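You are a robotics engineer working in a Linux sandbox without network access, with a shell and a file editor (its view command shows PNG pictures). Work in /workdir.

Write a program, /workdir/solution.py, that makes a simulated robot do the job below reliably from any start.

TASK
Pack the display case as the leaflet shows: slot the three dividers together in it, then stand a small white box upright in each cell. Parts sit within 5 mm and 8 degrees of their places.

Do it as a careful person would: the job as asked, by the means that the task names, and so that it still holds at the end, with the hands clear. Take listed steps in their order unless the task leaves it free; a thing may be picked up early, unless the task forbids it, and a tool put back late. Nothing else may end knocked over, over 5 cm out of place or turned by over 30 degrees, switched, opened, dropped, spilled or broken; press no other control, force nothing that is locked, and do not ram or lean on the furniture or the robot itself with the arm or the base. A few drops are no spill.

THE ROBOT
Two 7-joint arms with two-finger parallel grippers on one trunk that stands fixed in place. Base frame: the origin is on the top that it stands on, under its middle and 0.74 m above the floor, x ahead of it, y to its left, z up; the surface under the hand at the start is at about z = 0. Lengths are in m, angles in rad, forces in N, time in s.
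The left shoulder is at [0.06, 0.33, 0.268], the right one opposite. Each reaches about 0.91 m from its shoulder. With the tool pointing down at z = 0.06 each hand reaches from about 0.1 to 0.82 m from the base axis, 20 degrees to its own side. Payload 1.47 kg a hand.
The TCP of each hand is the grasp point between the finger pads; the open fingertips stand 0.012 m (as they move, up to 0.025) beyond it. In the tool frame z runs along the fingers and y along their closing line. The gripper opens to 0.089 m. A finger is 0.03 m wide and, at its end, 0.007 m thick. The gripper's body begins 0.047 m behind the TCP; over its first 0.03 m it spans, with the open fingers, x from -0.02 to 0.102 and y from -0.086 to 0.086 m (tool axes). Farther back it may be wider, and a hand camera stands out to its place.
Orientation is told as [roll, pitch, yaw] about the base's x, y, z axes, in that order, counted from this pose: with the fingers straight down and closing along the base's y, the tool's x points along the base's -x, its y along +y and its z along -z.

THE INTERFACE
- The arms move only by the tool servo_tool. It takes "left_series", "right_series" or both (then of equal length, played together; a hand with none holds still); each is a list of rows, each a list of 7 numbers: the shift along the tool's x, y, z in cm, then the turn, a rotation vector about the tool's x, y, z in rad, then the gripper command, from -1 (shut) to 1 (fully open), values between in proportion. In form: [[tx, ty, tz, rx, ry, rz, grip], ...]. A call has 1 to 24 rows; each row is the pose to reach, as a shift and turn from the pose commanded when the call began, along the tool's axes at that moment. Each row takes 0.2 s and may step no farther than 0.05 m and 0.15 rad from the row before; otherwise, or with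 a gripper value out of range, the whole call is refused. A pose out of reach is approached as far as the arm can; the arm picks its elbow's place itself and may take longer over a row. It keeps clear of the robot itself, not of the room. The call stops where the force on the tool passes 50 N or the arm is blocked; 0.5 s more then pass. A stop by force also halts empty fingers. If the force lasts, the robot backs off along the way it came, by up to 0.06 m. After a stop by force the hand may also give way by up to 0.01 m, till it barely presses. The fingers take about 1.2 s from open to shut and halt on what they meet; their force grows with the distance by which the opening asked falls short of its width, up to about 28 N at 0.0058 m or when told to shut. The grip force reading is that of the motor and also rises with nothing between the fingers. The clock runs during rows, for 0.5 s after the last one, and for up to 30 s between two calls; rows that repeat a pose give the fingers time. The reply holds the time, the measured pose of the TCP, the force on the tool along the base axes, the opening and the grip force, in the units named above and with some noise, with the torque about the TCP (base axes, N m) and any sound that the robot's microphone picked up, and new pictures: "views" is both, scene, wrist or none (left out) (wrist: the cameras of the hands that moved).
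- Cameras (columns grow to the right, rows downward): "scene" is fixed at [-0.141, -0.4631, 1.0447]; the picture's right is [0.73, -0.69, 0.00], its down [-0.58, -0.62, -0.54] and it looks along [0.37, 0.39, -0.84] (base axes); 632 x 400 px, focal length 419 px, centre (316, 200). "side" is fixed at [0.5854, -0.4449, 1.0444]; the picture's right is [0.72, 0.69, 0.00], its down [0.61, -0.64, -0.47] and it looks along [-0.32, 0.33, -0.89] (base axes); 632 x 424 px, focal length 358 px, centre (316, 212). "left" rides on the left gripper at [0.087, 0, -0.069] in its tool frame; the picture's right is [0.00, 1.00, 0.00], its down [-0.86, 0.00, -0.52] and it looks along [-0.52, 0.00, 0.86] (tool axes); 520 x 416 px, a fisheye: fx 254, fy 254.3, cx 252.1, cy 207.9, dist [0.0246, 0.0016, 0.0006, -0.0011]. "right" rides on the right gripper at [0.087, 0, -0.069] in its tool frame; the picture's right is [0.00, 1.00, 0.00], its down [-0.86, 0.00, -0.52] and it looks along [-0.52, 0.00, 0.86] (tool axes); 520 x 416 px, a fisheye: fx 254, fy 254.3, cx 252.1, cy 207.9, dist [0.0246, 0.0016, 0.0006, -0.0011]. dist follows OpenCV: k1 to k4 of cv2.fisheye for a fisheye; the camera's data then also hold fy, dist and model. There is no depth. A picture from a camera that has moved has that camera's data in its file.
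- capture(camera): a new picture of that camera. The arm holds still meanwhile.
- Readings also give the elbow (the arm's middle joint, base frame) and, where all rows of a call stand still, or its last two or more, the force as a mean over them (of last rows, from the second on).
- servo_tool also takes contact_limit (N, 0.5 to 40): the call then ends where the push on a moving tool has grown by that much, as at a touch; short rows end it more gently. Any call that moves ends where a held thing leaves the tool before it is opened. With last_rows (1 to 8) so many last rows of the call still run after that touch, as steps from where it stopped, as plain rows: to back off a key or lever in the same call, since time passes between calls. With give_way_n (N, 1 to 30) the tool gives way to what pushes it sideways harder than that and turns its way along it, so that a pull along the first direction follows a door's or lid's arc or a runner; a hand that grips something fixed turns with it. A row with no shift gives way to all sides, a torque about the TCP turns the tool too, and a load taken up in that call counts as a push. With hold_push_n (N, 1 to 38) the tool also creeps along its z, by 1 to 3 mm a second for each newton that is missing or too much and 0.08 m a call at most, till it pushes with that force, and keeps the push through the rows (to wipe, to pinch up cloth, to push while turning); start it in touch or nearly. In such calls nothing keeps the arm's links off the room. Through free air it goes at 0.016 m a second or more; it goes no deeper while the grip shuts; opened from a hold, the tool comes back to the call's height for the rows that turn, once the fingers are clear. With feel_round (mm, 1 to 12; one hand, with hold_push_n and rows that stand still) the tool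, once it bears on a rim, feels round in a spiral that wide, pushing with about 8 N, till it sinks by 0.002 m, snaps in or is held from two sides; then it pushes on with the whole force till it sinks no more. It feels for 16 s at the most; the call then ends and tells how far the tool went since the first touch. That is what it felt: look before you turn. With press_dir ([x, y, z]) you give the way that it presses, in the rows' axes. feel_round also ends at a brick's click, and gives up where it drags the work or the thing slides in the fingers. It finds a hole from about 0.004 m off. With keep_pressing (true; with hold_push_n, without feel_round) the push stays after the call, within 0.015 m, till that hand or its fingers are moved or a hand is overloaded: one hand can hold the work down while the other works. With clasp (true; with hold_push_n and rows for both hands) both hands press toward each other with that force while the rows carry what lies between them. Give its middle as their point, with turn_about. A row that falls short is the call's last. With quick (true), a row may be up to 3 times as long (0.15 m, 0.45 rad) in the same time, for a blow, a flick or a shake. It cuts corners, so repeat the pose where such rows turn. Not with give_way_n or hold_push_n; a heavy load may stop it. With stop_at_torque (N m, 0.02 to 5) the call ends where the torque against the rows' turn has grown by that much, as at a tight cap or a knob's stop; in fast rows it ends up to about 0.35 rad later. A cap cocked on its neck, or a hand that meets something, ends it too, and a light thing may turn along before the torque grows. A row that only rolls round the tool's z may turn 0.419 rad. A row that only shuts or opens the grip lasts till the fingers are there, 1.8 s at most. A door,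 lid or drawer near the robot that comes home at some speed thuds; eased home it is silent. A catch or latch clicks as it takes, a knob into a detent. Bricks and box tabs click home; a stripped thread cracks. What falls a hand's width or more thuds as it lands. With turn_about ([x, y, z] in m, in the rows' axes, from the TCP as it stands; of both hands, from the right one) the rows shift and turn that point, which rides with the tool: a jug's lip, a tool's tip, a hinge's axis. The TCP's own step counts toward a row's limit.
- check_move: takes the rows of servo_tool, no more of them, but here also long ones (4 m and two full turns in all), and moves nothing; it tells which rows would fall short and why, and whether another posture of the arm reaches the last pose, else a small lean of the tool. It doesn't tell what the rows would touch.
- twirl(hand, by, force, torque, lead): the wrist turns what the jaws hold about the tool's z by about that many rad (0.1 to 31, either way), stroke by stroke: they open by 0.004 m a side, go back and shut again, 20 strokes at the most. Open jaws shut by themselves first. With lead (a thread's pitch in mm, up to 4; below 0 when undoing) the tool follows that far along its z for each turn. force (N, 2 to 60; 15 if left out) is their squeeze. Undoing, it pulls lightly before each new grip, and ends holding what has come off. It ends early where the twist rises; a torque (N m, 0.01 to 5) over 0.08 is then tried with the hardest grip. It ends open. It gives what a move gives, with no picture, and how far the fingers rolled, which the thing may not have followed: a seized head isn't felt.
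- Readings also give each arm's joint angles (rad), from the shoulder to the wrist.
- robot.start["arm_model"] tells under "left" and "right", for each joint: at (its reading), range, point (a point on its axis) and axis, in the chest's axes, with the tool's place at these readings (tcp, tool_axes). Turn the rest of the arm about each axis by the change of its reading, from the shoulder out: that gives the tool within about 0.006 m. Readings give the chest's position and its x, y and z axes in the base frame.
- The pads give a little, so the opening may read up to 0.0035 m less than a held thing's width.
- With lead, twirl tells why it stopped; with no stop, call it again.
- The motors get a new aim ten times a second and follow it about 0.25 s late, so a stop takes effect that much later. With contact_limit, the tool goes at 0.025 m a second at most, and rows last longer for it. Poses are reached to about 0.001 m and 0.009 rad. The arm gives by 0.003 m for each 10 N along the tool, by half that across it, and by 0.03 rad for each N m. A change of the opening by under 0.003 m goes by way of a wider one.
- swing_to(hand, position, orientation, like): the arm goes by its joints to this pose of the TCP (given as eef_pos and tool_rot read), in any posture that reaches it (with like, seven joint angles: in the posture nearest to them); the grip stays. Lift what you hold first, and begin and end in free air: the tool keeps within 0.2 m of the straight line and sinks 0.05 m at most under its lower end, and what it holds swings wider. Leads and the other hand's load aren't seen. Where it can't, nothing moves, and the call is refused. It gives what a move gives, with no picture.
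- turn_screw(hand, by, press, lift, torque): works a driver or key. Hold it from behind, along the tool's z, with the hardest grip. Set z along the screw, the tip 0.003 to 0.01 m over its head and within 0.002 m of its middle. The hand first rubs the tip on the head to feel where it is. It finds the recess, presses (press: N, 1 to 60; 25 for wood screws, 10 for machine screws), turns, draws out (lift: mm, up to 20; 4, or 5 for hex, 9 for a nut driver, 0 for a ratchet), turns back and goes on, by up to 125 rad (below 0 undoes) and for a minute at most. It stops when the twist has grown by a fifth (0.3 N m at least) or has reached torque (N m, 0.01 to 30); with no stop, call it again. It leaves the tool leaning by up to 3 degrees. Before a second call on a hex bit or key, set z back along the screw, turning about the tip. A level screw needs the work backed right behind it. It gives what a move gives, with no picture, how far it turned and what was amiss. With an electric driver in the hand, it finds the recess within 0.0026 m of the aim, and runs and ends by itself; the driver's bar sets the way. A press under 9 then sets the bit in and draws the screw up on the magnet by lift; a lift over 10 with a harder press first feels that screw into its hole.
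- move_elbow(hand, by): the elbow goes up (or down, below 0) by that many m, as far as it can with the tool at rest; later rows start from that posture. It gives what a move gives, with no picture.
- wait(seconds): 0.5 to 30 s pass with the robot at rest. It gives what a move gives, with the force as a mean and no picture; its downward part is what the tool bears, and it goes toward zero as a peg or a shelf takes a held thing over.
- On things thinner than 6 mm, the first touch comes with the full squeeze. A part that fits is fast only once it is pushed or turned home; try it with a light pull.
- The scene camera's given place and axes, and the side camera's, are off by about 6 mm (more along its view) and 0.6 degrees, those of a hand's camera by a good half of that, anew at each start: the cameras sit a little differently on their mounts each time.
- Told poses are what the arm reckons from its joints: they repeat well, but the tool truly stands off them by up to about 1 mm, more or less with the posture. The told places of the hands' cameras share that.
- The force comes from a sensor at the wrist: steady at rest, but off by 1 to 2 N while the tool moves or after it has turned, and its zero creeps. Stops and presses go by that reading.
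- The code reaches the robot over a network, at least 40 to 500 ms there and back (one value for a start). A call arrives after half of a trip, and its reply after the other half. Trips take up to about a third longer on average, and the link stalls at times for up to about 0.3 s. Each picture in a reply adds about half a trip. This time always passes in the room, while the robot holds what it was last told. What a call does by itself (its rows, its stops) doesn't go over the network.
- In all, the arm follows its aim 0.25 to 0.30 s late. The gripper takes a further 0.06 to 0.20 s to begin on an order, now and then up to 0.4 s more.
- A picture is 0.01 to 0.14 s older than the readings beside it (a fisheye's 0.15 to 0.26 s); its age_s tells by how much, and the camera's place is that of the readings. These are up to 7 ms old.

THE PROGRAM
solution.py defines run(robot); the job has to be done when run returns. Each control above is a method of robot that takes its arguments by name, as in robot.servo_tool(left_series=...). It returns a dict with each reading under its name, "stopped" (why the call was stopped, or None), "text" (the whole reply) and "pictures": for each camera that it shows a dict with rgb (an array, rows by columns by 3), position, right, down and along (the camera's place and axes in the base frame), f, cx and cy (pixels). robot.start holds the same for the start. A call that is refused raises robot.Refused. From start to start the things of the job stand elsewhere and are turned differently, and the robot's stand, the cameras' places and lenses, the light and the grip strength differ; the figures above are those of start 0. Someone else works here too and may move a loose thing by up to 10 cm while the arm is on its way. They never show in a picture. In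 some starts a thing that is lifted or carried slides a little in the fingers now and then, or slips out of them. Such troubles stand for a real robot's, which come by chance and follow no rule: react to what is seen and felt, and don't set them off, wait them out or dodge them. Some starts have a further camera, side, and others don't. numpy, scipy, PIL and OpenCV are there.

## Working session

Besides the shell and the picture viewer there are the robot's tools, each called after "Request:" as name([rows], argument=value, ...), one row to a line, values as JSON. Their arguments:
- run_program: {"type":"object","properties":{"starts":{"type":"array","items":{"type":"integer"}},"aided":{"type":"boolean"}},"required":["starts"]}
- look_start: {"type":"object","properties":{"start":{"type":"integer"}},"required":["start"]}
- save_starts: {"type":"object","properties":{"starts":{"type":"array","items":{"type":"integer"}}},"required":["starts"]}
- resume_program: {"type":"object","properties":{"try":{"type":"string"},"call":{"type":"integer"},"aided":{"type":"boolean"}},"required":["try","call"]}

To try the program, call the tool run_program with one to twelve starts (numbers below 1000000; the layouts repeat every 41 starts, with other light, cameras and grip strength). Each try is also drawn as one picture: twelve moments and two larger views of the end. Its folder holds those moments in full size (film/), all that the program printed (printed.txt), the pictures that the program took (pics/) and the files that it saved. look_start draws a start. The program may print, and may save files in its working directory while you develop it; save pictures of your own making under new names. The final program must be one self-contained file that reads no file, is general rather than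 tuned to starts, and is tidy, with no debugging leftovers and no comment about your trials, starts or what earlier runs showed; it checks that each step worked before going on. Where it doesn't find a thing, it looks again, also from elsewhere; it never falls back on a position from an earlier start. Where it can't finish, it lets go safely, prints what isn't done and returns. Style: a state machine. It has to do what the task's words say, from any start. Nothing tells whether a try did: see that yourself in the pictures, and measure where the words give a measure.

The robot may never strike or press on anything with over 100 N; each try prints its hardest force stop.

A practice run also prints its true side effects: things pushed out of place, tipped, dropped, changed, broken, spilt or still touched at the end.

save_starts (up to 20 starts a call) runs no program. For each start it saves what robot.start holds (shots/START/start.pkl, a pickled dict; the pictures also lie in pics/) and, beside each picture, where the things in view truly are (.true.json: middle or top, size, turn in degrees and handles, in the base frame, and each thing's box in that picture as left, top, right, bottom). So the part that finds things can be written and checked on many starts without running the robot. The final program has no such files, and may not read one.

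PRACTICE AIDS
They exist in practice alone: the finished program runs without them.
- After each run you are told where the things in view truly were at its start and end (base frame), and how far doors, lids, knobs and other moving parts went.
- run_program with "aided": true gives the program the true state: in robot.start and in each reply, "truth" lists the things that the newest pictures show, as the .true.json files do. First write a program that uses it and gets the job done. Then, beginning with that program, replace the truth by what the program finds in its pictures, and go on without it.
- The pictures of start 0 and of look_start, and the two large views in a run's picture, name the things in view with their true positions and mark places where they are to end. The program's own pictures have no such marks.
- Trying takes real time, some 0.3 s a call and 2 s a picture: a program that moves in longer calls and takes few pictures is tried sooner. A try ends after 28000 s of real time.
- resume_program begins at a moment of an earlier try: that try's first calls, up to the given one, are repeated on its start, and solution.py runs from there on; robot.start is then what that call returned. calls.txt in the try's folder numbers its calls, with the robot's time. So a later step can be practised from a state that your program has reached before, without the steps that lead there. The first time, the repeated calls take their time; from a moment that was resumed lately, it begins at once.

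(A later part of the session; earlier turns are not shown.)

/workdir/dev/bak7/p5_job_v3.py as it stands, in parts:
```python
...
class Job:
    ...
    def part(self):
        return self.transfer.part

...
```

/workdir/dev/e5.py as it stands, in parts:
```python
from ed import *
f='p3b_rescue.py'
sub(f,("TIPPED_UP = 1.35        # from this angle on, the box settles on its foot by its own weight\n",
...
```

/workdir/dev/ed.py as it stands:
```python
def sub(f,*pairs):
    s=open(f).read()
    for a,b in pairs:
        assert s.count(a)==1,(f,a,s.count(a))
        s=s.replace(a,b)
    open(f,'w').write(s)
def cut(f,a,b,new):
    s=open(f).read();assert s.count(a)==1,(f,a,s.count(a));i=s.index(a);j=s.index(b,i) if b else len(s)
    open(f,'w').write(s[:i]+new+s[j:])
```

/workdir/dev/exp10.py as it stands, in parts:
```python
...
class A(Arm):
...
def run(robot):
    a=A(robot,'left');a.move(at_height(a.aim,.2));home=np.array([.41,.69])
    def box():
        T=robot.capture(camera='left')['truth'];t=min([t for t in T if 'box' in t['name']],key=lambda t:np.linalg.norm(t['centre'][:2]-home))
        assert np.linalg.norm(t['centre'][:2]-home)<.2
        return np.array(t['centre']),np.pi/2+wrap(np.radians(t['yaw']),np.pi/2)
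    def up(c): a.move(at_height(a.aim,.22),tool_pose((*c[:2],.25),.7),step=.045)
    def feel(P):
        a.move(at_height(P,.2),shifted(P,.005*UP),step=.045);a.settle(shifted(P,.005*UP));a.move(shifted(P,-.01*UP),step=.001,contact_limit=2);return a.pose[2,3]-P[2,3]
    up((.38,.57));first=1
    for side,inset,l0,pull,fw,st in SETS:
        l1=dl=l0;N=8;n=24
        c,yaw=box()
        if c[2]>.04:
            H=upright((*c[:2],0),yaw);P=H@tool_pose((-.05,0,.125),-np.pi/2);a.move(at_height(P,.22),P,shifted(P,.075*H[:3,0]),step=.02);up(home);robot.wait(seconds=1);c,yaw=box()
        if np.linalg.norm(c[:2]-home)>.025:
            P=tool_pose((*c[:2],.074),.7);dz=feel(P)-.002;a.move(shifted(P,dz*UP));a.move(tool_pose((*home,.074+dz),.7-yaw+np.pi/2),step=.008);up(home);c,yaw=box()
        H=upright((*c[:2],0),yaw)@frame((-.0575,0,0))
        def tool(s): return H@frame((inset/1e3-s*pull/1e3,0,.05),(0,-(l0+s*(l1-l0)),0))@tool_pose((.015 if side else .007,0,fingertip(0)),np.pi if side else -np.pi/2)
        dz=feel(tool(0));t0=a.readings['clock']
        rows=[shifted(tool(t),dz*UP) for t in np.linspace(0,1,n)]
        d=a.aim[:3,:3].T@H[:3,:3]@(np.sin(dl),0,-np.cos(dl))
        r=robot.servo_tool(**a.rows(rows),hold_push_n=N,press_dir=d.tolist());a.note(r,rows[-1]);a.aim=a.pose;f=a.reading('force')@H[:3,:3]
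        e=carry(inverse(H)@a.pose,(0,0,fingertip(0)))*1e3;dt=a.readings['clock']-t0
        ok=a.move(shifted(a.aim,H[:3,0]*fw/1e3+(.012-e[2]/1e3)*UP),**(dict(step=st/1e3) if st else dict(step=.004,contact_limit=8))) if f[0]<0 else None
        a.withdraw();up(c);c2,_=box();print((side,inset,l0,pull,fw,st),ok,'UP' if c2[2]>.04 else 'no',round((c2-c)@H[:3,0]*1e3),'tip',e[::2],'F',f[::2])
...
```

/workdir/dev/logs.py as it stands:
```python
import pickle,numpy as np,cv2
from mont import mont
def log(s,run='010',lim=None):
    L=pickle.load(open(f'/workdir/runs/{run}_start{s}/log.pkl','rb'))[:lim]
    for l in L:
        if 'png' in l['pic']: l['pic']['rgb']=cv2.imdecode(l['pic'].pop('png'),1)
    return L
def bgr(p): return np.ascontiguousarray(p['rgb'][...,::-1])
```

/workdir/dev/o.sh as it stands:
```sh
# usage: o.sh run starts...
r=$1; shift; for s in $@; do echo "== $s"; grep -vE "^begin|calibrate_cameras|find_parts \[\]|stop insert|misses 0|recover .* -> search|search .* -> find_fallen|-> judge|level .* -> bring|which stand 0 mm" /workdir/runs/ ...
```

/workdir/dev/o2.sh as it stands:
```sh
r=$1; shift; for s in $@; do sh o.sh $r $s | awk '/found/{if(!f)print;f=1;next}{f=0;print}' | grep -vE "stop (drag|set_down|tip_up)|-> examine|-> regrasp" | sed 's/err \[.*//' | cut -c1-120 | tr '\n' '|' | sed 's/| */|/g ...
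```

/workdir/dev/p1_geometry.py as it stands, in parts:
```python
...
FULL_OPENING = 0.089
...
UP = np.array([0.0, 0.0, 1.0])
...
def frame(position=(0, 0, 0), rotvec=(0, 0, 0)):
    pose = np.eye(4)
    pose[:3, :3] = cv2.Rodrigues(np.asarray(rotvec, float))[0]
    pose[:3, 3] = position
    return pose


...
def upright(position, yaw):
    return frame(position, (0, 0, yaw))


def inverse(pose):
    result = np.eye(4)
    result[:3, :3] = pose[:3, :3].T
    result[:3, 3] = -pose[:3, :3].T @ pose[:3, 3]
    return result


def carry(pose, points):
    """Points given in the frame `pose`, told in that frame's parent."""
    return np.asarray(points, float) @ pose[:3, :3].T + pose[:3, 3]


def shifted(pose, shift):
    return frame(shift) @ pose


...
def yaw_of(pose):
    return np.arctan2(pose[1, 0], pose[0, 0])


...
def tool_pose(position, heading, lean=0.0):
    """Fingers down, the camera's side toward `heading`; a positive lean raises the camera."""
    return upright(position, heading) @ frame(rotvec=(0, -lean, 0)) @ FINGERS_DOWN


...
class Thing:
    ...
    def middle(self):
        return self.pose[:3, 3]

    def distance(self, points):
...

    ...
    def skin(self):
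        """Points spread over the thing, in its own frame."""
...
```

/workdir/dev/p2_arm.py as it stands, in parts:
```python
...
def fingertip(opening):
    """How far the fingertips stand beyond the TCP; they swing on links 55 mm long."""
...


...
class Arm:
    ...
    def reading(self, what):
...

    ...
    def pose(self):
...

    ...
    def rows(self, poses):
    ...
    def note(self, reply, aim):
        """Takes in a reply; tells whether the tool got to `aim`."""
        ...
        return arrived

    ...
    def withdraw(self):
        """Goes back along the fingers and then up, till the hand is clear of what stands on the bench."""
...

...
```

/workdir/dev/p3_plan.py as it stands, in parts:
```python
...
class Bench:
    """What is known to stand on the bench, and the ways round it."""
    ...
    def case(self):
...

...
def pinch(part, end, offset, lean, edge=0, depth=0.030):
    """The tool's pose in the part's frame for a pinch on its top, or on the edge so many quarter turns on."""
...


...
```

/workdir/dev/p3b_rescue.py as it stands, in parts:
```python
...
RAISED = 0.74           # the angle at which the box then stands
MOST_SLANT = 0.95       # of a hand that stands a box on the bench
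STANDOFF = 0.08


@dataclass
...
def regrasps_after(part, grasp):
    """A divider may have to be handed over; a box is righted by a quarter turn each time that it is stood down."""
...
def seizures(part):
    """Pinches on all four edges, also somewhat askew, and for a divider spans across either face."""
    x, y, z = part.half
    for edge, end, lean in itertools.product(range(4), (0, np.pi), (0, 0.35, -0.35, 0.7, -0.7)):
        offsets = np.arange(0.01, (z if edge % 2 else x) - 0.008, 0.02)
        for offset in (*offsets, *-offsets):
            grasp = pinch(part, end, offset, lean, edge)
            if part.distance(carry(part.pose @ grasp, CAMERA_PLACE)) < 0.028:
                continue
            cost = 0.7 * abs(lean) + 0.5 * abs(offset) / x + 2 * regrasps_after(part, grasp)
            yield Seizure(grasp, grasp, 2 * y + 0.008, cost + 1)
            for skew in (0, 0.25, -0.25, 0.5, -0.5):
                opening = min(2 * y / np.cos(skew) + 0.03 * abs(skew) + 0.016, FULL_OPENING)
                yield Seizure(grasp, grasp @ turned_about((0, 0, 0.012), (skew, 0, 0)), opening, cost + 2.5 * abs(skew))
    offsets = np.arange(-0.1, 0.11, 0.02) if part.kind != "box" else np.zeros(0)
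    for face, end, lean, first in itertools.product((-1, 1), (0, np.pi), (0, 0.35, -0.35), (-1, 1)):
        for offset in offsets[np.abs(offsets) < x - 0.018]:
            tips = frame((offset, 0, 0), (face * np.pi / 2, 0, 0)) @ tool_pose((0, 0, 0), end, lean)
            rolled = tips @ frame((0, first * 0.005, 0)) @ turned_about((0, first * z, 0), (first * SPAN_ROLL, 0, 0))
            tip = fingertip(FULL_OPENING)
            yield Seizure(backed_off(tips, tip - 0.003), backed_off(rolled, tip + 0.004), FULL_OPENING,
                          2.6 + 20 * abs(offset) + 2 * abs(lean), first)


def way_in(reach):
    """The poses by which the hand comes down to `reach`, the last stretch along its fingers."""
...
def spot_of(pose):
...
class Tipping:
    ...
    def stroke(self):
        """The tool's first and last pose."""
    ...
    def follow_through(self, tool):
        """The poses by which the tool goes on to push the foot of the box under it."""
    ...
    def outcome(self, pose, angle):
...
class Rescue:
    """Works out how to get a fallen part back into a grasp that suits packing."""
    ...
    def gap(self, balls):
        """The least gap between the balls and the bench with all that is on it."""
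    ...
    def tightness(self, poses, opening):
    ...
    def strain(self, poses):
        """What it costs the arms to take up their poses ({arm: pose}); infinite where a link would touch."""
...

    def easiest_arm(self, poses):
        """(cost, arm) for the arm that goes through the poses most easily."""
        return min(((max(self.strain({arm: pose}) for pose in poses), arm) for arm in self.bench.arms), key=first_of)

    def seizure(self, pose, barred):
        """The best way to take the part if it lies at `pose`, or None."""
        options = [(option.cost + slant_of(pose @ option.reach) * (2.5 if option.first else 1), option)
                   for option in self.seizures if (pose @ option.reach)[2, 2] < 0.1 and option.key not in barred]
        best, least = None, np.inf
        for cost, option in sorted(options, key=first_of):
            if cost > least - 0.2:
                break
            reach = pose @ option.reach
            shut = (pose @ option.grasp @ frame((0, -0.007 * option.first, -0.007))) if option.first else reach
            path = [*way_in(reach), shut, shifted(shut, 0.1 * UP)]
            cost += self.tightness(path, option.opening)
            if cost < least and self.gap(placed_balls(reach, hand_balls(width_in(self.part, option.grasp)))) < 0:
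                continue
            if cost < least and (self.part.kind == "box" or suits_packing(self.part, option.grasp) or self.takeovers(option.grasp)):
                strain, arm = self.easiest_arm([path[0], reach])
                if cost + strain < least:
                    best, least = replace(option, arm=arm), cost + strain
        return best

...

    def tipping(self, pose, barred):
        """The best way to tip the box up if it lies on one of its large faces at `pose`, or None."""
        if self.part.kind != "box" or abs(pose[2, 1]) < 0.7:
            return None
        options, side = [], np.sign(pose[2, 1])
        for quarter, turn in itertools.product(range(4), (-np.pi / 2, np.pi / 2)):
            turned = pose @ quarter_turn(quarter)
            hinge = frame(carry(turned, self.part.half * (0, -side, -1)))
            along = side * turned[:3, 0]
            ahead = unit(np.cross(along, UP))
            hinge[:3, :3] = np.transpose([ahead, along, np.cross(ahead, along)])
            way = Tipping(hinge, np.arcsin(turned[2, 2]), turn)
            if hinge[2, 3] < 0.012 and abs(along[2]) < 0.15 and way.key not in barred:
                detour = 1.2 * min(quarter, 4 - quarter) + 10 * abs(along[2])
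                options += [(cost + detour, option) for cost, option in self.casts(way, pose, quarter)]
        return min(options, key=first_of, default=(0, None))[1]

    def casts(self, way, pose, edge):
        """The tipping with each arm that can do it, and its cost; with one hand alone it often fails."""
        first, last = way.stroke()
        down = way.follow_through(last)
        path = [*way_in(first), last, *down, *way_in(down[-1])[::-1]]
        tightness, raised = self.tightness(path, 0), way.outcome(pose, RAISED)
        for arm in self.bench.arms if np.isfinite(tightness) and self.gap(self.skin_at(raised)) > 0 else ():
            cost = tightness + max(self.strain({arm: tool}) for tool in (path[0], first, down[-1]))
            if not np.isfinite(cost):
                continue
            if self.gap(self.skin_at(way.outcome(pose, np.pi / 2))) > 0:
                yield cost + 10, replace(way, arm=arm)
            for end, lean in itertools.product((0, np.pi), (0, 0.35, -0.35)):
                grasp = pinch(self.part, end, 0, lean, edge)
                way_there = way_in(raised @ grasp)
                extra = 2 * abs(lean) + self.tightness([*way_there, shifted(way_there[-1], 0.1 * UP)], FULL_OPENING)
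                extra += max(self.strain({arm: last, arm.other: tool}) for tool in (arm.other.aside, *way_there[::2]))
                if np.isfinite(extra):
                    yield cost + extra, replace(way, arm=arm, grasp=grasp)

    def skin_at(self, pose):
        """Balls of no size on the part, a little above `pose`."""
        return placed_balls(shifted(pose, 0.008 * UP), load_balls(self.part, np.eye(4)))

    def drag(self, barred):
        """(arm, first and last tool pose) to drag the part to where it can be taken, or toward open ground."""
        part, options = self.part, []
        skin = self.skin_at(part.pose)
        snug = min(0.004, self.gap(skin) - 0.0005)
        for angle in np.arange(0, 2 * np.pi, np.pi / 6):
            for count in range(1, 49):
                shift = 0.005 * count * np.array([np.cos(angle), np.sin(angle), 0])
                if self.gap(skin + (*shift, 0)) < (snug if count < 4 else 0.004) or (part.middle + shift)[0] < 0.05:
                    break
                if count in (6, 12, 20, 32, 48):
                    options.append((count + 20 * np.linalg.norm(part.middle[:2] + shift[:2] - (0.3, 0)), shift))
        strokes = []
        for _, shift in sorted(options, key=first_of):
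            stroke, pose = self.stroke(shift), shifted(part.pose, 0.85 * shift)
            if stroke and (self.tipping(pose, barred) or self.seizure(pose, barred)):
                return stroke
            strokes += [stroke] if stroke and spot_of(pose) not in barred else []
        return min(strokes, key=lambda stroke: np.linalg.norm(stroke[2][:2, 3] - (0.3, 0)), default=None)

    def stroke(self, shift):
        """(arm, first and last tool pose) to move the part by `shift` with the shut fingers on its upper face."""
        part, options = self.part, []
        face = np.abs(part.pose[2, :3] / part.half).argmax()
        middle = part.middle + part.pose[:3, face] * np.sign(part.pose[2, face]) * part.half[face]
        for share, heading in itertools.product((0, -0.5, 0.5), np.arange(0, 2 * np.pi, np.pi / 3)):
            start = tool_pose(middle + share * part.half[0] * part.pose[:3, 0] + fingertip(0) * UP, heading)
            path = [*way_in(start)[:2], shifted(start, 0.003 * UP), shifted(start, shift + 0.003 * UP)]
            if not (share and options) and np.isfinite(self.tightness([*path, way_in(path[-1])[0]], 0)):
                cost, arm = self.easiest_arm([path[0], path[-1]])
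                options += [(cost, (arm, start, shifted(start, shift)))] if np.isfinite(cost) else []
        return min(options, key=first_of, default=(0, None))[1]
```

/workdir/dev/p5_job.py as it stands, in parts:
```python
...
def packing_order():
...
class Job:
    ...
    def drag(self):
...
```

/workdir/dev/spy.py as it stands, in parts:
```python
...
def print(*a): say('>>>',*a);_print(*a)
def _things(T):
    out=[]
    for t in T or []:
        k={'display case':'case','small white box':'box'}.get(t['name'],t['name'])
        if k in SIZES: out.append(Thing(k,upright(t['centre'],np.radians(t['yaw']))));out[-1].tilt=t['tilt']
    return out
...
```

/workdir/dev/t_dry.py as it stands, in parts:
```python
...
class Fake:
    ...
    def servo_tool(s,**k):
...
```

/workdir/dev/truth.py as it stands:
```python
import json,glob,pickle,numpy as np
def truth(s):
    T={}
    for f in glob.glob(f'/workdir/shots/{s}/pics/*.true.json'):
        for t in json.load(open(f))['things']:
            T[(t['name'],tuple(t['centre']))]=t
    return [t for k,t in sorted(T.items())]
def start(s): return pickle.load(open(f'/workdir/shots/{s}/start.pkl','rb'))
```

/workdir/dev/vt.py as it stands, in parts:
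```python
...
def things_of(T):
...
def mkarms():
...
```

```bash
cd /workdir/dev; sh o2.sh 031 115 116 117 118 119 121 122 123 | sed 's/|[0-9]* #/|#/g;s/small white //g;s/|check:[^|]*//g'
```

```text
== 115|#17 choose the far left box left cost 0.0 lean 0.0 off 0 [ 183.2 -148.3] |FLAT [ 102. -132.4 25. ]|found box 1.03 [ 93. -129. 26.] tilt 92 |#24 rescue tip_up ('left', 170, -0.04, 'two')|F -1.9 6.7|#24 tip_up left -> catch|#24 catch right -> lift_out|#24 regrasp cost 0.0 slant 0.00 tilt 0.0 [ 500. -400.]|found box 0.91 [ 499. -389. 57.] tilt 0 |#28 choose the far left box left cost 0.0 lean 0.0 off 0 [222.1 -40. ] |FLAT [ 223.7 -121. 25. ]|found box 1.06 [ 225. -132. 25.] tilt 89 |#35 rescue tip_up ('left', 1, 0.02, 'alone')|F -1.9 7.5|#35 tip_up left -> push_upright|found box 0.90 [ 184. -133. 57.] tilt 90 |#39 rescue seize right first 0 cost 2.1 slant 0.0 at [ 50.1 0. -10. ] suits False|#39 seize right -> lift_out|#39 regrasp cost 0.0 slant 0.00 tilt 1.6 [ 220. -120.]|found box 0.95 [ 221. -119. 57.] tilt 91 |#43 rescue seize left first 0 cost 0.6 slant 0.7 at [54.5 0. -2.3] suits False|#43 seize left -> lift_out|#43 regrasp cost 0.1 slant 0.87 tilt 0.0 [ 220. -120.]|found box 0.95 [ 221. -120. 57.] tilt 1 |#47 choose the far left box left cost 0.0 lean 0.0 off 0 [ 221.3 -120.2] |FLAT [161.7 -61.7 25. ]|found box 1.08 [155. -55. 25.] tilt 88 |#54 rescue tip_up ('right', 135, 0.03, 'two')|F -1.8 9.3|#54 tip_up right -> catch|#54 catch left -> lift_out|#54 regrasp cost 0.0 slant 0.35 tilt 0.0 [ 220. -120.]|found box 0.96 [ 221. -120. 58.] tilt 0 |#58 choose the far left box left cost 0.0 lean 0.0 off 0 [ 220.5 -119.9] |FLAT [161.7 -61.7 25. ]|found box 1.07 [153. -54. 25.] tilt 88 |#65 rescue tip_up ('left', 134, 0.04, 'alone')|F -2.1 7.1|#65 tip_up left -> push_upright|found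 box 1.07 [140. -39. 26.] tilt 88 |#69 rescue tip_up ('left', 134, 0.03, 'alone')|F -2.1 7.1|#69 tip_up left -> push_upright|found box 1.06 [128. -22. 26.] tilt 88 |#73 rescue tip_up ('left', 133, 0.03, 'alone')|F -1.7 7.7|#73 tip_up left -> push_upright|found box 1.06 [132. -26. 26.] tilt 89 |#77 rescue drag |F 3.5 6.8|found box 0.96 [134. -28. 24.] tilt 90 |DONE TIME|real s 1318 cpu 213|
== 116|#16 choose the far left box left cost 0.0 lean 0.0 off 0 [130.5 93.1] |FLAT [ 422.5 -120. 25. ]|found box 0.96 [ 436. -121. 26.] tilt 89 |#23 rescue drag |F 3.5 8.3|found box 1.10 [384. -91. 24.] tilt 90 |#27 rescue drag |F 3.7 7.8|found box 1.04 [356. -91. 25.] tilt 90 |#31 rescue drag |F 4.0 8.1|found box 1.06 [ 357. -120. 24.] tilt 90 |#35 rescue drag |F 3.7 9.0|found box 1.10 [ 382. -106. 25.] tilt 90 |#39 rescue drag |F 3.9 8.8|found box 1.12 [ 411. -105. 25.] tilt 90 |#43 rescue drag |F 2.4 7.5|found box 1.09 [426. -80. 26.] tilt 90 |#47 rescue examine |found box 1.03 [426. -80. 25.] tilt 90 |#53 rescue drag |F 2.8 7.4|found box 1.05 [ 376. -109. 25.] tilt 90 |#59 rescue drag |F 3.5 9.4|found box 0.96 [363. -83. 25.] tilt 89 |DONE TIME|real s 1350 cpu 463|
== 117|#15 choose the far left box right cost 0.0 lean 0.0 off 0 [ 470.6 -372.9] |FLAT [377.5 -40. 25. ]|found box 1.02 [403. -37. 28.] tilt 87 |#22 rescue tip_up ('left', -103, 0.0, 'two')|F -1.7 7.7|#22 tip_up left -> catch|#22 catch right -> lift_out|#22 regrasp cost 0.2 slant 0.35 tilt 1.6 [500. 160.]|found box 1.06 [501. 160. 56.] tilt 89 |#26 rescue seize left first 0 cost 0.8 slant 0.7 at [ 54.5 -0. -22.3] suits False|#26 seize left -> lift_out|#26 regrasp cost 0.0 slant 0.87 tilt 0.0 [500. 200.]|found box 1.01 [500. 202. 58.] tilt 0 |#30 choose the far left box right cost 0.0 lean 0.0 off 0 [ 131.8 -716.3] |FLAT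 [ 184.8 -780.2 25. ]|found box 1.22 [ 191. -788. 24.] tilt 90 |#37 rescue tip_up ('right', -49, -0.01, 'alone')|F -2.1 10.2|#37 tip_up right -> push_upright|stop push_upright row 4 (right hand): the force on the tool changed [ 130.2 -716.8 67.2] F [-0.2, -0.2, -0.2]|found box 1.15 [ 190. -787. 24.] tilt 91 |#41 rescue tip_up ('right', 41, 0.01, 'alone')|F -1.6 7.8|#41 tip_up right -> push_upright|found box 1.06 [ 222. -786. 25.] tilt 91 |#45 rescue tip_up ('right', -63, -0.01, 'alone')|F -2.0 8.7|#45 tip_up right -> push_upright|stop push_upright row 4 (right hand): the force on the tool changed [ 180. -702.5 67. ] F [-0.4, 0.0, 0.5]|found box 0.98 [ 219. -779. 24.] tilt 90 |#49 rescue tip_up ('right', 26, 0.01, 'alone')|F -1.8 7.3|#49 tip_up right -> push_upright|found box 1.06 [ 228. -781. 24.] tilt 90 |#53 rescue drag |F 3.5 7.8|found box 1.01 [ 203. -765. 25.] tilt 92 |#57 rescue tip_up ('right', -60, -0.03, 'alone')|F -2.6 9.4|#57 tip_up right -> push_upright|found box 0.92 [ 182. -729. 57.] tilt 1 |#61 choose the far left box right cost 0.0 lean 0.0 off 0 [ 181.9 -729. ] |FLAT [ 141.4 -657.4 25. ]|found box 1.09 [ 136. -647. 24.] tilt 89 |#68 rescue tip_up ('right', 31, 0.01, 'alone')|F -2.4 7.5|#68 tip_up right -> push_upright|found box 1.07 [ 154. -635. 24.] tilt 90 |#72 rescue tip_up ('right', 31, 0.03, 'alone')|F -2.5 8.3|#72 tip_up right -> push_upright|found box 1.06 [ 170. -623. 23.] tilt 89 |#76 rescue tip_up ('right', 31, 0.03, 'alone')|F -2.3 8.3|#76 tip_up right -> push_upright|found box 1.10 [ 182. -614. 23.] tilt 90 |DONE TIME|real s 1313 cpu 300|
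== 118|#16 choose the far left box left cost 0.0 lean 0.0 off 0 [438.3 255.8] |stop lift row 24 (left hand): the held thing left the tool; [422.8 419. 261.5] F [0.2, -0.2, -0.1]|HEARD thud|FLAT [478.3 498.3 25. ]|found box 0.98 [464. 424. 25.] tilt 91 |#23 rescue tip_up ('left', -91, 0.02, 'two')|F -1.5 7.1|#23 tip_up left -> catch|#23 catch right -> lift_out|#23 regrasp cost 0.0 slant 0.00 tilt 1.6 [ 460. -200.]|found box 1.02 [ 459. -199. 57.] tilt 90 |#27 rescue seize right first 0 cost 0.6 slant 0.7 at [54.5 0. -2.3] suits False|#27 seize right -> lift_out|#27 regrasp cost 0.2 slant 0.87 tilt 0.0 [ 460. -200.]|found box 1.03 [ 460. -199. 57.] tilt 0 |#31 choose the far left box left cost 0.0 lean 0.0 off 0 [ 152.7 -149.1] |FLAT [ 201.7 -221.7 25. ]|found box 1.04 [ 193. -215. 25.] tilt 91 |#38 rescue tip_up ('right', 135, -0.01, 'two')|F -2.5 8.0|#38 tip_up right -> catch|#38 catch left -> lift_out|#38 regrasp cost 0.1 slant 0.35 tilt 0.0 [ 340. -320.]|found box 0.95 [ 339. -320. 57.] tilt 0 |#42 choose the far left box left cost 0.0 lean 0.0 off 0 [421.1 28.7] |FLAT [474.5 92.2 25. ]|found box 0.98 [448. 109. 25.] tilt 90 |#49 rescue tip_up ('right', 66, -0.01, 'two')|F -1.4 7.8|#49 tip_up right -> catch|#49 catch left -> lift_out|#49 regrasp cost 0.0 slant 0.00 tilt 0.0 [420. -0.]|found box 1.09 [420. 1. 57.] tilt 1 |#53 choose the far left box left cost 0.0 lean 0.0 off 0 [419.6 0.8] |FLAT [478.3 58.3 25. ]|found box 1.03 [478. 54. 25.] tilt 90 |#60 rescue tip_up ('right', 37, -0.0, 'alone')|F -1.7 9.2|#60 tip_up right -> push_upright|stop push_upright row 4 (right hand): the force on the tool changed [406.5 -0.6 69.2] F [0.2, -0.3, -0.1]|found box 1.06 [470. 49. 24.] tilt 91 |#64 rescue drag |F 2.8 7.6|found box 1.06 [386. 1. 24.] tilt 91 |#68 rescue tip_up ('left',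 -141, 0.01, 'two')|F -1.7 7.0|#68 tip_up left -> catch|#68 catch right -> lift_out|#68 regrasp cost 0.0 slant 0.35 tilt 3.1 [420. -0.]|found box 1.11 [417. -0. 56.] tilt 180 err None|#72 rescue seize right first 0 cost 2.6 slant 0.7 at [-17.7 0. -54.5] suits False|#72 seize right -> lift_out|#72 regrasp cost 0.0 slant 0.87 tilt 1.6 [ 500. -440.]|DONE TIME|real s 1301 cpu 222|
== 119|#16 choose the far left box left cost 0.0 lean 0.0 off 0 [506.7 -37.3] |FLAT [500. 44.5 25. ]|found box 1.17 [500. 58. 25.] tilt 90 |#23 rescue tip_up ('right', 95, 0.01, 'two')|F -0.9 7.9|#23 tip_up right -> catch|#23 catch left -> lift_out|#23 regrasp cost 0.0 slant 0.35 tilt 0.0 [540. -0.]|found box 0.99 [541. -0. 58.] tilt 0 |#27 choose the far left box left cost 0.0 lean 0.0 off 0 [540.6 -0.4] |FLAT [539.9 81.3 25. ]|found box 1.01 [541. 68. 25.] tilt 91 |#34 rescue tip_up ('right', 91, -0.02, 'alone')|F -1.7 7.0|#34 tip_up right -> push_upright|found box 1.07 [540. 74. 26.] tilt 89 |#38 rescue tip_up ('left', 94, 0.01, 'alone')|F -1.2 7.3|#38 tip_up left -> push_upright|found box 1.11 [539. 73. 25.] tilt 89 |#42 rescue tip_up ('left', 90, 0.01, 'alone')|F -0.8 8.1|#42 tip_up left -> push_upright|found box 1.10 [546. 71. 25.] tilt 89 |#46 rescue drag |F 3.9 7.6|found box 1.14 [546. 43. 25.] tilt 90 |#50 rescue tip_up ('left', -4, -0.02, 'alone')|F -2.1 8.5|#50 tip_up left -> push_upright|found box 0.90 [502. 47. 57.] tilt 89 |#54 rescue seize left first 0 cost 0.6 slant 0.7 at [54.5 0. -2.3] suits False|#54 seize left -> lift_out|#54 regrasp cost 0.2 slant 0.87 tilt 0.0 [460. -40.]|found box 0.97 [460. -39. 57.] tilt 1 |#58 choose the far left box left cost 0.0 lean 0.0 off 0 [459.7 -39.3] |FLAT [518.3 -21.7 25. ]|found box 0.99 [517. -23. 25.] tilt 91 |#65 rescue tip_up ('left', -45, -0.01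, 'two')|F -1.5 9.8|#65 tip_up left -> catch|#65 catch right -> lift_out|#65 regrasp cost 0.0 slant 0.00 tilt 1.6 [540. -0.]|HEARD thud|found box 1.09 [568. 3. 57.] tilt 90 |#69 rescue seize left first 0 cost 2.1 slant 0.0 at [-50.1 0. 10. ] suits False|#69 seize left -> lift_out|#69 regrasp cost 0.0 slant 0.00 tilt 1.6 [540. -0.]|found box 1.00 [540. -1. 57.] tilt 90 |#73 rescue seize right first 0 cost 2.1 slant 0.0 at [50.1 0. 10. ] suits False|#73 seize right -> lift_out|#73 regrasp cost 0.0 slant 0.00 tilt 1.6 [540. -0.]|found box 1.03 [541. -0. 57.] tilt 90 |#77 rescue seize right first 0 cost 2.1 slant 0.0 at [-50.1 0. -10. ] suits False|#77 seize right -> lift_out|#77 regrasp cost 0.0 slant 0.00 tilt 1.6 [540. -0.]|found box 1.02 [539. -1. 57.] tilt 90 |DONE TIME|real s 1306 cpu 216|
== 121|#17 choose the far left box left cost 0.0 lean 0.0 off 0 [433.8 -1.3] |FLAT [460. 562.5 25. ]|found box 1.20 [461. 573. 25.] tilt 90 |#24 rescue tip_up ('left', -91, 0.0, 'alone')|F -1.4 7.0|#24 tip_up left -> push_upright|found box 1.11 [456. 543. 25.] tilt 91 |#28 rescue tip_up ('left', -93, 0.01, 'alone')|F -0.1 10.5|#28 tip_up left -> push_upright|stop push_upright row 3 (left hand): the force on the tool changed [461.3 632.8 72.8] F [-1.8, -0.4, 2.9]|found box 1.19 [461. 631. 25.] tilt 89 |#32 rescue tip_up ('left', 88, 0.02, 'alone')|F -2.1 8.2|#32 tip_up left -> push_upright|found box 1.06 [460. 596. 57.] tilt 0 |#36 choose the far left box left cost 0.0 lean 0.0 off 0 [460.4 596.4] |FLAT [464.1 679.3 25. ]|found box 1.15 [465. 690. 24.] tilt 89 |#43 rescue tip_up ('left', 87, 0.01, 'alone')|F -1.7 7.4|#43 tip_up left -> push_upright|found box 1.08 [463. 649. 57.] tilt 0 |#47 choose the far left box left cost 0.0 lean 0.0 off 0 [462.7 648.8] |FLAT [468.2 731.3 25. ]|found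 box 1.05 [469. 742. 25.] tilt 90 |#54 rescue tip_up ('left', 86, -0.0, 'alone')|F -2.2 8.2|#54 tip_up left -> push_upright|found box 1.08 [468. 701. 57.] tilt 1 |#58 choose the far left box left cost 0.0 lean 0.0 off 0 [467.8 701.1] |FLAT [462.5 618.5 25. ]|found box 1.16 [462. 608. 24.] tilt 90 |#65 rescue tip_up ('left', -94, -0.0, 'alone')|F -1.3 7.0|#65 tip_up left -> push_upright|found box 1.10 [461. 581. 25.] tilt 90 |#69 rescue tip_up ('left', -4, -0.0, 'alone')|F -1.5 8.7|#69 tip_up left -> push_upright|found box 0.99 [424. 585. 58.] tilt 90 |#73 rescue seize left first 0 cost 0.6 slant 0.7 at [54.5 0. -2.3] suits False|#73 seize left -> lift_out|#73 regrasp cost 0.2 slant 0.87 tilt 0.0 [460. -0.]|found box 1.02 [462. -0. 57.] tilt 0 |#77 choose the far left box left cost 0.0 lean 0.0 off 0 [462.2 -0.4] |DONE ok|real s 980 cpu 164|
== 122|#16 choose the far left box left cost 0.0 lean 0.0 off 0 [175.6 47. ] |FLAT [558.3 -61.7 25. ]|found box 1.01 [565. -54. 25.] tilt 90 |#23 rescue drag |F 2.0 8.2|found box 1.01 [581. -30. 24.] tilt 88 |#27 rescue tip_up ('right', 45, 0.03, 'alone')|F -1.6 9.3|#27 tip_up right -> push_upright|stop push_upright row 5 (right hand): the force on the tool changed [518.1 -93.8 67.8] F [0.1, -0.1, -0.1]|found box 1.05 [575. -36. 24.] tilt 91 |#31 rescue tip_up ('right', 46, -0.01, 'alone')|F -1.9 8.9|#31 tip_up right -> push_upright|stop push_upright row 4 (right hand): the force on the tool changed [ 510.8 -103.1 63.1] F [-0.3, 0.0, -0.3]|found box 1.00 [586. -25. 23.] tilt 89 |#35 rescue drag |F 3.6 8.1|found box 1.07 [610. -11. 24.] tilt 89 |#39 rescue tip_up ('right', 46, 0.02, 'alone')|F -1.7 8.0|#39 tip_up right -> push_upright|stop push_upright row 5 (right hand): the force on the tool changed [549.4 -73.4 70.8] F [-0.1, 0.1, 3.4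]|found box 1.00 [593. -26. 28.] tilt 93 |#43 rescue drag |F 3.7 8.5|found box 1.09 [624. -25. 24.] tilt 89 |#47 rescue tip_up ('right', 46, 0.02, 'alone')|F -1.7 8.6|#47 tip_up right -> push_upright|stop push_upright row 5 (right hand): the force on the tool changed [561.6 -88.6 68.7] F [0.2, -0.3, 0.0]|found box 1.14 [619. -30. 25.] tilt 90 |#51 rescue drag |F 3.1 7.9|found box 1.07 [635. -5. 24.] tilt 88 |#55 rescue tip_up ('right', 45, 0.03, 'alone')|F -1.3 9.0|#55 tip_up right -> push_upright|stop push_upright row 5 (right hand): the force on the tool changed [575.1 -65.4 72.5] F [0.3, 0.6, 4.1]|found box 1.04 [620. -19. 27.] tilt 90 |#59 rescue drag |F 2.3 9.2|found box 1.11 [635. -43. 24.] tilt 89 |#63 rescue tip_up ('right', 45, 0.02, 'alone')|F -1.3 7.9|#63 tip_up right -> push_upright|stop push_upright row 5 (right hand): the force on the tool changed [ 571.8 -106.1 68.4] F [0.1, -0.4, 0.1]|found box 1.14 [631. -47. 26.] tilt 90 |#67 rescue drag |F 0.3 7.4|found box 1.03 [606. -32. 26.] tilt 93 |#71 rescue drag |F 3.1 7.3|found box 1.00 [578. -31. 24.] tilt 88 |DONE TIME|real s 1318 cpu 283|
== 123|#17 choose the far left box right cost 0.0 lean 0.0 off 0 [ 565. -307.6] |FLAT [ 487.7 -276.4 25. ]|found box 1.09 [ 478. -272. 25.] tilt 88 |#24 rescue tip_up ('right', 67, -0.01, 'two')|F -1.3 6.6|#24 tip_up right -> catch|#24 catch left -> lift_out|#24 regrasp cost 0.8 slant 0.35 tilt 1.6 [ 500. -280.]|found box 0.95 [ 499. -280. 57.] tilt 90 |#28 rescue seize right first 0 cost 0.6 slant 0.7 at [54.5 0. -2.3] suits False|#28 seize right -> lift_out|#28 regrasp cost 0.2 slant 0.87 tilt 0.0 [ 500. -240.]|found box 1.00 [ 501. -239. 57.] tilt 0 |#32 choose the far left box right cost 0.0 lean 0.0 off 0 [ 500.6 -239.4] |FLAT [ 481.7 -298.3 25. ]|found box 1.08 [ 474.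 -307. 24.] tilt 89 |#39 rescue tip_up ('right', 44, -0.01, 'two')|F -1.2 8.1|#39 tip_up right -> catch|#39 catch left -> lift_out|#39 regrasp cost 0.8 slant 0.35 tilt 3.1 [ 500. -280.]|found box 0.93 [ 500. -281. 57.] tilt 180 |#43 rescue seize right first 0 cost 2.6 slant 0.7 at [ -2.3 0. -54.5] suits False|#43 seize right -> lift_out|#43 regrasp cost 0.2 slant 0.87 tilt 1.6 [ 500. -240.]|found box 0.98 [ 501. -239. 57.] tilt 90 |#47 rescue seize right first 0 cost 0.8 slant 0.7 at [-54.5 0. -22.3] suits False|#47 seize right -> lift_out|#47 regrasp cost 0.0 slant 0.87 tilt 0.0 [ 500. -240.]|found box 0.99 [ 499. -240. 57.] tilt 0 |#51 choose the far left box right cost 0.0 lean 0.0 off 0 [ 499.4 -240.4] |FLAT [ 441.7 -298.3 25. ]|found box 1.11 [ 433. -305. 23.] tilt 89 |#58 rescue tip_up ('right', 44, -0.01, 'two')|F -0.9 8.8|#58 tip_up right -> catch|#58 catch left -> lift_out|#58 regrasp cost 0.8 slant 0.35 tilt 3.1 [ 500. -280.]|found box 0.90 [ 502. -282. 57.] tilt 180 err None|#62 rescue seize right first 0 cost 2.6 slant 0.7 at [ 17.7 0. -54.5] suits False|#62 seize right -> lift_out|#62 regrasp cost 0.0 slant 0.87 tilt 1.6 [ 500. -240.]|found box 0.94 [ 500. -240. 57.] tilt 91 |#66 rescue seize right first 0 cost 0.8 slant 0.7 at [ 54.5 -0. -22.3] suits False|#66 seize right -> lift_out|#66 regrasp cost 0.0 slant 0.87 tilt 0.0 [ 500. -240.]|found box 0.94 [ 500. -240. 57.] tilt 1 |#70 choose the far left box right cost 0.0 lean 0.0 off 0 [ 500.2 -240.1] |FLAT [ 401.7 -298.3 25. ]|found box 1.09 [ 394. -305. 23.] tilt 89 |#77 rescue tip_up ('left', -135, 0.01, 'two')|F -1.4 8.9|#77 tip_up left -> catch|DONE TIME|real s 1307 cpu 187|
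```

```bash
cd /workdir/dev && grep -A4 "#65 regrasp" ../runs/031_start119/out.txt | cut -c1-200; grep -n "^def \|^class \|^FR" vt.py; ls ../shots | wc -l; ls ../shots/3 ../shots/3/pics; sed -n 1,22p vt.py
```

```text
1036 #65 regrasp cost 0.0 slant 0.00 tilt 1.6 [540.  -0.]
   HEARD thud
   stop set_down row 1 (right hand): the held thing left the tool; [540.3  -0.1 253.2] F [0.0, -0.4, -1.3]
1043 #65 set_down right -> examine
   found box 1.09 [568.   3.  57.] tilt 90 err [-0.1 -0.5 -0.8 -0.3]
7:class FA(Arm):
12:def things_of(T):
23:def views(s,run='010'):
29:def img(v): return np.ascontiguousarray((v.rgb[...,::-1]-4).astype(np.uint8))
30:def draw(v,things,im=None,col=(0,255,0),k=1):
39:def views2(s,run,lim=None):
48:def near(v,kind,p):
51:def rel(a,b): d=inverse(a)@b;return np.r_[d[:3,3]*1e3,np.degrees(wrap(yaw_of(d),np.pi))]
52:def show(v,thing,reach,hid,k=2,crop=None):
58:def mkview(l):
61:def falls(pat='*'):
64:class FR:
67:def mkarms():
69:def mkbench(o,fitted=()):
75:def wire(v,things,im=None,col=(0,255,0)):
41
../shots/3:
pics
start.pkl

../shots/3/pics:
000_left.json
000_left.png
000_left.true.json
000_right.json
000_right.png
000_right.true.json
000_scene.json
000_scene.png
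000_scene.true.json
000_side.json
000_side.png
000_side.true.json
import sys,time,os
exec(''.join(open(f'/workdir/dev/{p}.py').read() for p in('p1_geometry','p2_arm','p3_plan','p3b_rescue','p4_vision','p4b_fallen')))
from logs import log,bgr,mont
from truth import truth
np.set_printoptions(precision=2,suppress=True,linewidth=200)
_A={}
class FA(Arm):
    def __init__(s,name,oth=None):
        if not _A: _A.update({a.name:a for a in mkarms()})
        s.__dict__.update(_A[name].__dict__);s.robot=None;s.camera_error=np.zeros(7);s._o=oth;s.other=oth or FA('left' if name=='right' else 'right',s)
    def reading(s,w): return np.array((s._o or s).readings[f"{s.name}_{w}"])
def things_of(T):
    out=[]
    for t in T:
        k={'display case':'case','small white box':'box'}.get(t['name'],t['name'])
        if k not in SIZES: continue
        c=list(t['centre'])
        if k=='box' and abs(c[2]-.058)<.0011: c[2]=.0575
        P=upright(c,np.radians(t['yaw']))
        if k=='leaflet': P=P@frame((0,-0.023,0),(-LEAFLET_LEAN,0,0))
        out.append(Thing(k,P)); out[-1].tilt=t['tilt']
    return out
```

```bash
cd /workdir/dev && cat > e6.py <<'EOF'
from ed import *
f='p3b_rescue.py'
sub(f,("def tipping(self, pose, barred):","def tipping(self, pose, barred, hands=2):"),
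("self.casts(way, pose, quarter)]","self.casts(way, pose, quarter, hands)]"),
("def casts(self, way, pose, edge):","def casts(self, way, pose, edge, hands):"),
("The tipping with each arm that can do it, and its cost; with one hand alone it often fails.","The tipping, with its cost, for each arm that can press and each grasp in which the other can help."),
("""            if self.gap(self.skin_at(way.outcome(pose, np.pi / 2))) > 0:
                yield cost + 10, replace(way, arm=arm)
            for end, lean in itertools.product((0, np.pi), (0, 0.35, -0.35)):
""","""            if hands == 1 and self.gap(self.skin_at(way.outcome(pose, np.pi / 2))) > 0:
                yield cost, replace(way, arm=arm)
            for end, lean in itertools.product((0, np.pi), (0, 0.35, -0.35, 0.7, -0.7) if hands == 2 else ()):
"""),
("extra = 2 * abs(lean) + self.tightness([*way_there, shifted(way_there[-1], 0.1 * UP)], FULL_OPENING)\n                extra += max(self.strain({arm: last, arm.other: tool}) for tool in (arm.other.aside, *way_there[::2]))\n",
"extra = abs(lean) + 2 * regrasps_after(self.part, grasp) + arm.other.strain(way_there[-1])\n                if np.isfinite(extra):\n                    extra += self.tightness([*way_there, shifted(way_there[-1], 0.1 * UP)], FULL_OPENING)\n                if np.isfinite(extra):\n                    extra += max(self.strain({arm: last, arm.other: tool}) for tool in (arm.other.aside, *way_there[::2]))\n"),
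("detour = 1.2 * min(quarter, 4 - quarter) + 10 * abs(along[2])","detour = 0.5 * min(quarter, 4 - quarter) + 10 * abs(along[2])"))
EOF
python e6.py; cat > t_drag.py <<'EOF'
from vt import *
exec(open('p5_job.py').read())
for s in range(int(sys.argv[1]),41,2):
    rng=np.random.default_rng(s);T=things_of(truth(s));B=Bench(mkarms());B.arms[1].other,B.arms[0].other=B.arms
    boxes=[t for t in T if t.kind=='box'];B.things=[t for t in T if t.kind in('case','leaflet')];B.case.pose=upright(B.case.middle,-np.pi/2)
    D=[t for t in T if 'div' in t.kind];B.stand=Thing('stand',upright(np.mean([d.middle for d in D],0),yaw_of(D[0].pose)))
    B.things+=[Thing(p.kind,B.case.pose@p.pose,True) for p in packing_order()[:-1]];out=[];t0=time.time()
    for b in boxes[::2]:
        while 1:
            p=Thing('box',upright((*(b.middle[:2]+rng.normal(0,.06,2)),.025),rng.uniform(0,6.3))@frame(rotvec=(np.pi/2,0,0)),astray=True);R=Rescue(B,p)
            if R.gap(R.skin_at(p.pose))>.001 and B.case.distance(carry(p.pose,p.skin())).min()>0: break
        B.things.append(p);barred=set();o='(%.2f %.2f)'%(*p.middle[:2],)
        for k in range(4):
            R=Rescue(B,p)
            if R.tipping(p.pose,barred): o+='T';break
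            d=R.drag(barred)
            if not d: o+='-';break
            barred.add(spot_of(p.pose));p.pose=shifted(p.pose,.97*(d[2]-d[1])[:3,3]);o+='d'
        if o[-1]!='T': o+='FAIL(%.2f %.2f)'%(*p.middle[:2],)+('a' if R.tipping(p.pose,(),1) else '')
        out.append(o if 'FAIL' in o else o.split(')')[1]);B.things.remove(p)
    print(s,B.case.middle[1],*out,'%.0fs'%(time.time()-t0),end=' | ',flush=True)
EOF
export OMP_NUM_THREADS=1; (timeout 560 python t_drag.py 0 > /tmp/d0.txt 2>&1 & timeout 560 python t_drag.py 1 > /tmp/d1.txt 2>&1; wait); cat /tmp/d0.txt /tmp/d1.txt
```

```text
0 0.1 T T T 1s | 2 0.25 dT T T 8s | 4 0.15 T T T 2s | 6 -0.05 dddT T T 23s | 8 0.25 T T T 1s | 10 0.15 T T T 3s | Traceback (most recent call last):
  File "/workdir/dev/t_drag.py", line 5, in <module>
    boxes=[t for t in T if t.kind=='box'];B.things=[t for t in T if t.kind in('case','leaflet')];B.case.pose=upright(B.case.middle,-np.pi/2)
                                                                                                                     ^^^^^^^^^^^^^
AttributeError: 'NoneType' object has no attribute 'middle'
1 0.25 T T T 3s | 3 -0.25 T (0.41 -0.45)ddddFAIL(0.20 -0.45)a (0.50 -0.73)ddddFAIL(0.33 -0.46)a 260s | 
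```

```bash
cd /workdir/dev && cat truth.py && cat > e7.py <<'EOF'
from ed import *
f='p3b_rescue.py'
cut(f,"    def casts(","    def skin_at(",'''    def casts(self, way, pose, edge, hands):
        """The tipping, with its cost, for each arm that can press and each grasp in which the other can help."""
        first, last = way.stroke()
        raised, stood = way.outcome(pose, RAISED), way.outcome(pose, np.pi / 2)
        path = [*way_in(first), last, *(way.follow_through(last) if hands == 1 else ())]
        tightness = self.tightness([*path, *way_in(path[-1])[::-1]], 0)
        clear = np.isfinite(tightness) and self.gap(self.skin_at(raised)) > 0
        for arm in self.bench.arms if clear else ():
            cost = tightness + self.worst_strain([{arm: tool} for tool in (path[0], first, path[-1])])
            if hands == 1 and self.gap(self.skin_at(stood)) > 0:
                yield cost, replace(way, arm=arm)
            for end, lean in itertools.product((0, np.pi), PINCH_LEANS if hands == 2 and np.isfinite(cost) else ()):
                grasp = pinch(self.part, end, 0, lean, edge)
                high, before, reach = way_in(raised @ grasp)
                extra = self.tightness([high, before, reach, shifted(reach, 0.1 * UP)], FULL_OPENING)
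                if np.isfinite(extra):
                    extra += self.worst_strain([{arm: last, arm.other: tool} for tool in (reach, high, arm.other.aside)])
                    yield cost + extra + abs(lean) + 2 * regrasps_after(self.part, grasp), replace(way, arm=arm, grasp=grasp)

''')
sub(f,("in self.casts(way, pose, quarter, hands)]","in self.casts(way, pose, quarter, hands) if cost < np.inf]"),
("STANDOFF = 0.08\n","PINCH_LEANS = (0, 0.35, -0.35, 0.7, -0.7)\nSTANDOFF = 0.08\n"),("(0, np.pi), (0, 0.35, -0.35, 0.7, -0.7)):\n        offsets","(0, np.pi), PINCH_LEANS):\n        offsets"),
("""    def easiest_arm(self, poses):""","""    def worst_strain(self, stages):
        worst = max(arm.strain(pose) for poses in stages for arm, pose in poses.items())
        for poses in stages:
            if np.isfinite(worst):
                worst = max(worst, self.strain(poses))
        return worst

    def easiest_arm(self, poses):"""),
("(max(self.strain({arm: pose}) for pose in poses), arm)","(self.worst_strain([{arm: pose} for pose in poses]), arm)"),
("""            reach = pose @ option.reach
""","""            reach = pose @ option.reach
            if not option.first and reach[2, 3] < abs(reach[2, 1]) * option.opening / 2:
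                continue
"""))
cut(f,"        strokes = []\n","    def stroke(self, shift)",'''        shifts = [shift for _, shift in sorted(options, key=first_of) if spot_of(shifted(part.pose, shift)) not in barred]
        helpful = (shift for shift in shifts
                   if any(plan(shifted(part.pose, 0.9 * shift), barred) for plan in (self.tipping, self.seizure)))
        inward = sorted(shifts, key=lambda shift: np.linalg.norm(part.middle[:2] + shift[:2] - OPEN_GROUND))
        return next(filter(None, map(self.stroke, inward if anywhere else helpful)), None)

''')
sub(f,("def drag(self, barred):","def drag(self, barred, anywhere=False):"),("+ shift[:2] - (0.3, 0)), shift))","+ shift[:2] - OPEN_GROUND), shift))"),("STANDOFF = 0.08\n","STANDOFF = 0.08\nOPEN_GROUND = (0.3, 0)  # where both arms reach best\n"))
sub('t_drag.py',("T=things_of(truth(s));","T=things_of(truth(s))\n    if not any(t.kind=='case' for t in T) or sum('div' in t.kind for t in T)<3: continue\n    "),("d=R.drag(barred)\n","d=R.drag(barred)\n            if not d: o+='w';d=R.drag(barred,True)\n"))
EOF
python e7.py; export OMP_NUM_THREADS=1; (timeout 560 python t_drag.py 0 > /tmp/d0.txt 2>&1 & timeout 560 python t_drag.py 1 > /tmp/d1.txt 2>&1; wait); cat /tmp/d0.txt /tmp/d1.txt
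```

```text
import json,glob,pickle,numpy as np
def truth(s):
    T={}
    for f in glob.glob(f'/workdir/shots/{s}/pics/*.true.json'):
        for t in json.load(open(f))['things']:
            T[(t['name'],tuple(t['centre']))]=t
    return [t for k,t in sorted(T.items())]
def start(s): return pickle.load(open(f'/workdir/shots/{s}/start.pkl','rb'))
0 0.1 T T T 1s | 2 0.25 dT T T 2s | 4 0.15 T T T 1s | 6 -0.05 dT T T 2s | 8 0.25 T T T 1s | 10 0.15 T T T 2s | 14 0.1 T T T 1s | 16 0.25 dT T T 3s | 18 -0.25 (0.04 -0.62)w-FAIL(0.04 -0.62)a wdwddT wddT 18s | 20 0.25 dT T T 2s | 22 0.1 (-0.04 -0.23)w-FAIL(-0.04 -0.23)a T T 1s | 24 0.0 T T T 1s | 26 0.25 T T T 2s | 28 -0.25 (0.02 -0.49)w-FAIL(0.02 -0.49)a (0.22 -0.51)wdwdddFAIL(0.44 -0.44)a wdT 25s | 30 0.15 dT T T 2s | 32 0.15 dT T T 2s | 36 0.25 dT T T 3s | 38 0.25 T T T 1s | 40 0.25 T T (0.48 0.21)w-FAIL(0.48 0.21) 1s | 1 0.25 T T T 2s | 3 -0.25 T (0.41 -0.45)wdwdwdwdFAIL(0.25 -0.45)a (0.50 -0.73)wdwdwdwdFAIL(0.33 -0.46)a 38s | 5 -0.25 (0.06 -0.83)wdwdwdwdFAIL(0.29 -0.45)a (0.24 -0.47)wdwdwdwdFAIL(0.39 -0.47)a (0.55 -0.25)w-FAIL(0.55 -0.25) 44s | 7 -0.25 (0.12 -0.62)wdwdwddFAIL(0.41 -0.43)a wddT T 24s | 9 0.15 T T T 1s | 11 0.25 dT T T 2s | 13 -0.05 T T dT 6s | 15 -0.25 (-0.02 -0.54)w-FAIL(-0.02 -0.54)a (0.27 -0.47)wdwdwdwdFAIL(0.26 -0.47)a wddT 29s | 17 0.25 T T T 1s | 19 0.25 dT T T 3s | 21 0.25 T T T 2s | 23 0.25 dT T T 1s | 25 0.25 T T T 2s | 27 -0.15 T T T 1s | 29 -0.25 (0.07 -0.46)wdwddwdFAIL(0.38 -0.46)a wddT (0.36 -0.50)wdwdwddFAIL(0.47 -0.44)a 50s | 31 0.15 dT T dT 2s | 33 0.15 T T T 1s | 35 -0.25 (0.04 -0.50)w-FAIL(0.04 -0.50)a (0.33 -0.72)wdwdwdwdFAIL(0.24 -0.48)a T 33s | 37 0.25 T T T 3s | 39 0.15 T T T 1s | 
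```

```bash
cd /workdir/dev && cp exp10.py exp12.py && python - <<'EOF'
from ed import *
sub('exp12.py',("for side,inset,l0,pull,fw,st in SETS:\n        l1=dl=l0;N=8;n=24","for inset,N,n,drift in SETS:"))
cut('exp12.py',"        def tool(s)",None,'''        def tool(t):
            touch=carry(frame(rotvec=(0,-t,0)),(inset/1e3,0,.05));touch[0]+=np.interp(t,(.6,1.3),(0,drift/1e3))
            return H@frame(touch,(0,-np.interp(t,(0,.35,1.25),(.15,.45,.55)),0))@tool_pose((-.007,0,fingertip(0)),-np.pi/2)
        dz=feel(tool(0));F=[]
        for k in range(n):
            ts=np.linspace(k,k+1,25)*1.3/n;off=(a.aim-tool(ts[0]))[:3,3];rows=[shifted(tool(t),off) for t in ts[1:]]
            r=robot.servo_tool(**a.rows(rows),hold_push_n=N);a.note(r,rows[-1]);a.aim=a.pose;F.append((a.reading('force')@H[:3,:3])[::2])
            e=carry(inverse(H)@a.pose,(0,0,fingertip(0)))*1e3
            if e[2]<20 or F[-1][0]>1.5: break
        a.withdraw();up(c);c2,_=box();print((inset,N,n,drift),'UP' if c2[2]>.04 else 'no',round((c2-c)@H[:3,0]*1e3),e[::2],*F)
SETS=[(9,5,1,0),(9,5,1,0),(9,5,1,15),(9,5,2,0),(9,5,2,15),(6,5,1,10),(6,5,2,10),(12,5,1,10),(12,5,2,10),(9,7,1,10),(9,7,2,10),(9,4,2,10),(9,5,3,10),(15,5,2,10)]
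''')
EOF
cat p1_geometry.py p2_arm.py exp12.py > ../solution.py
```

```text
(no output)
```

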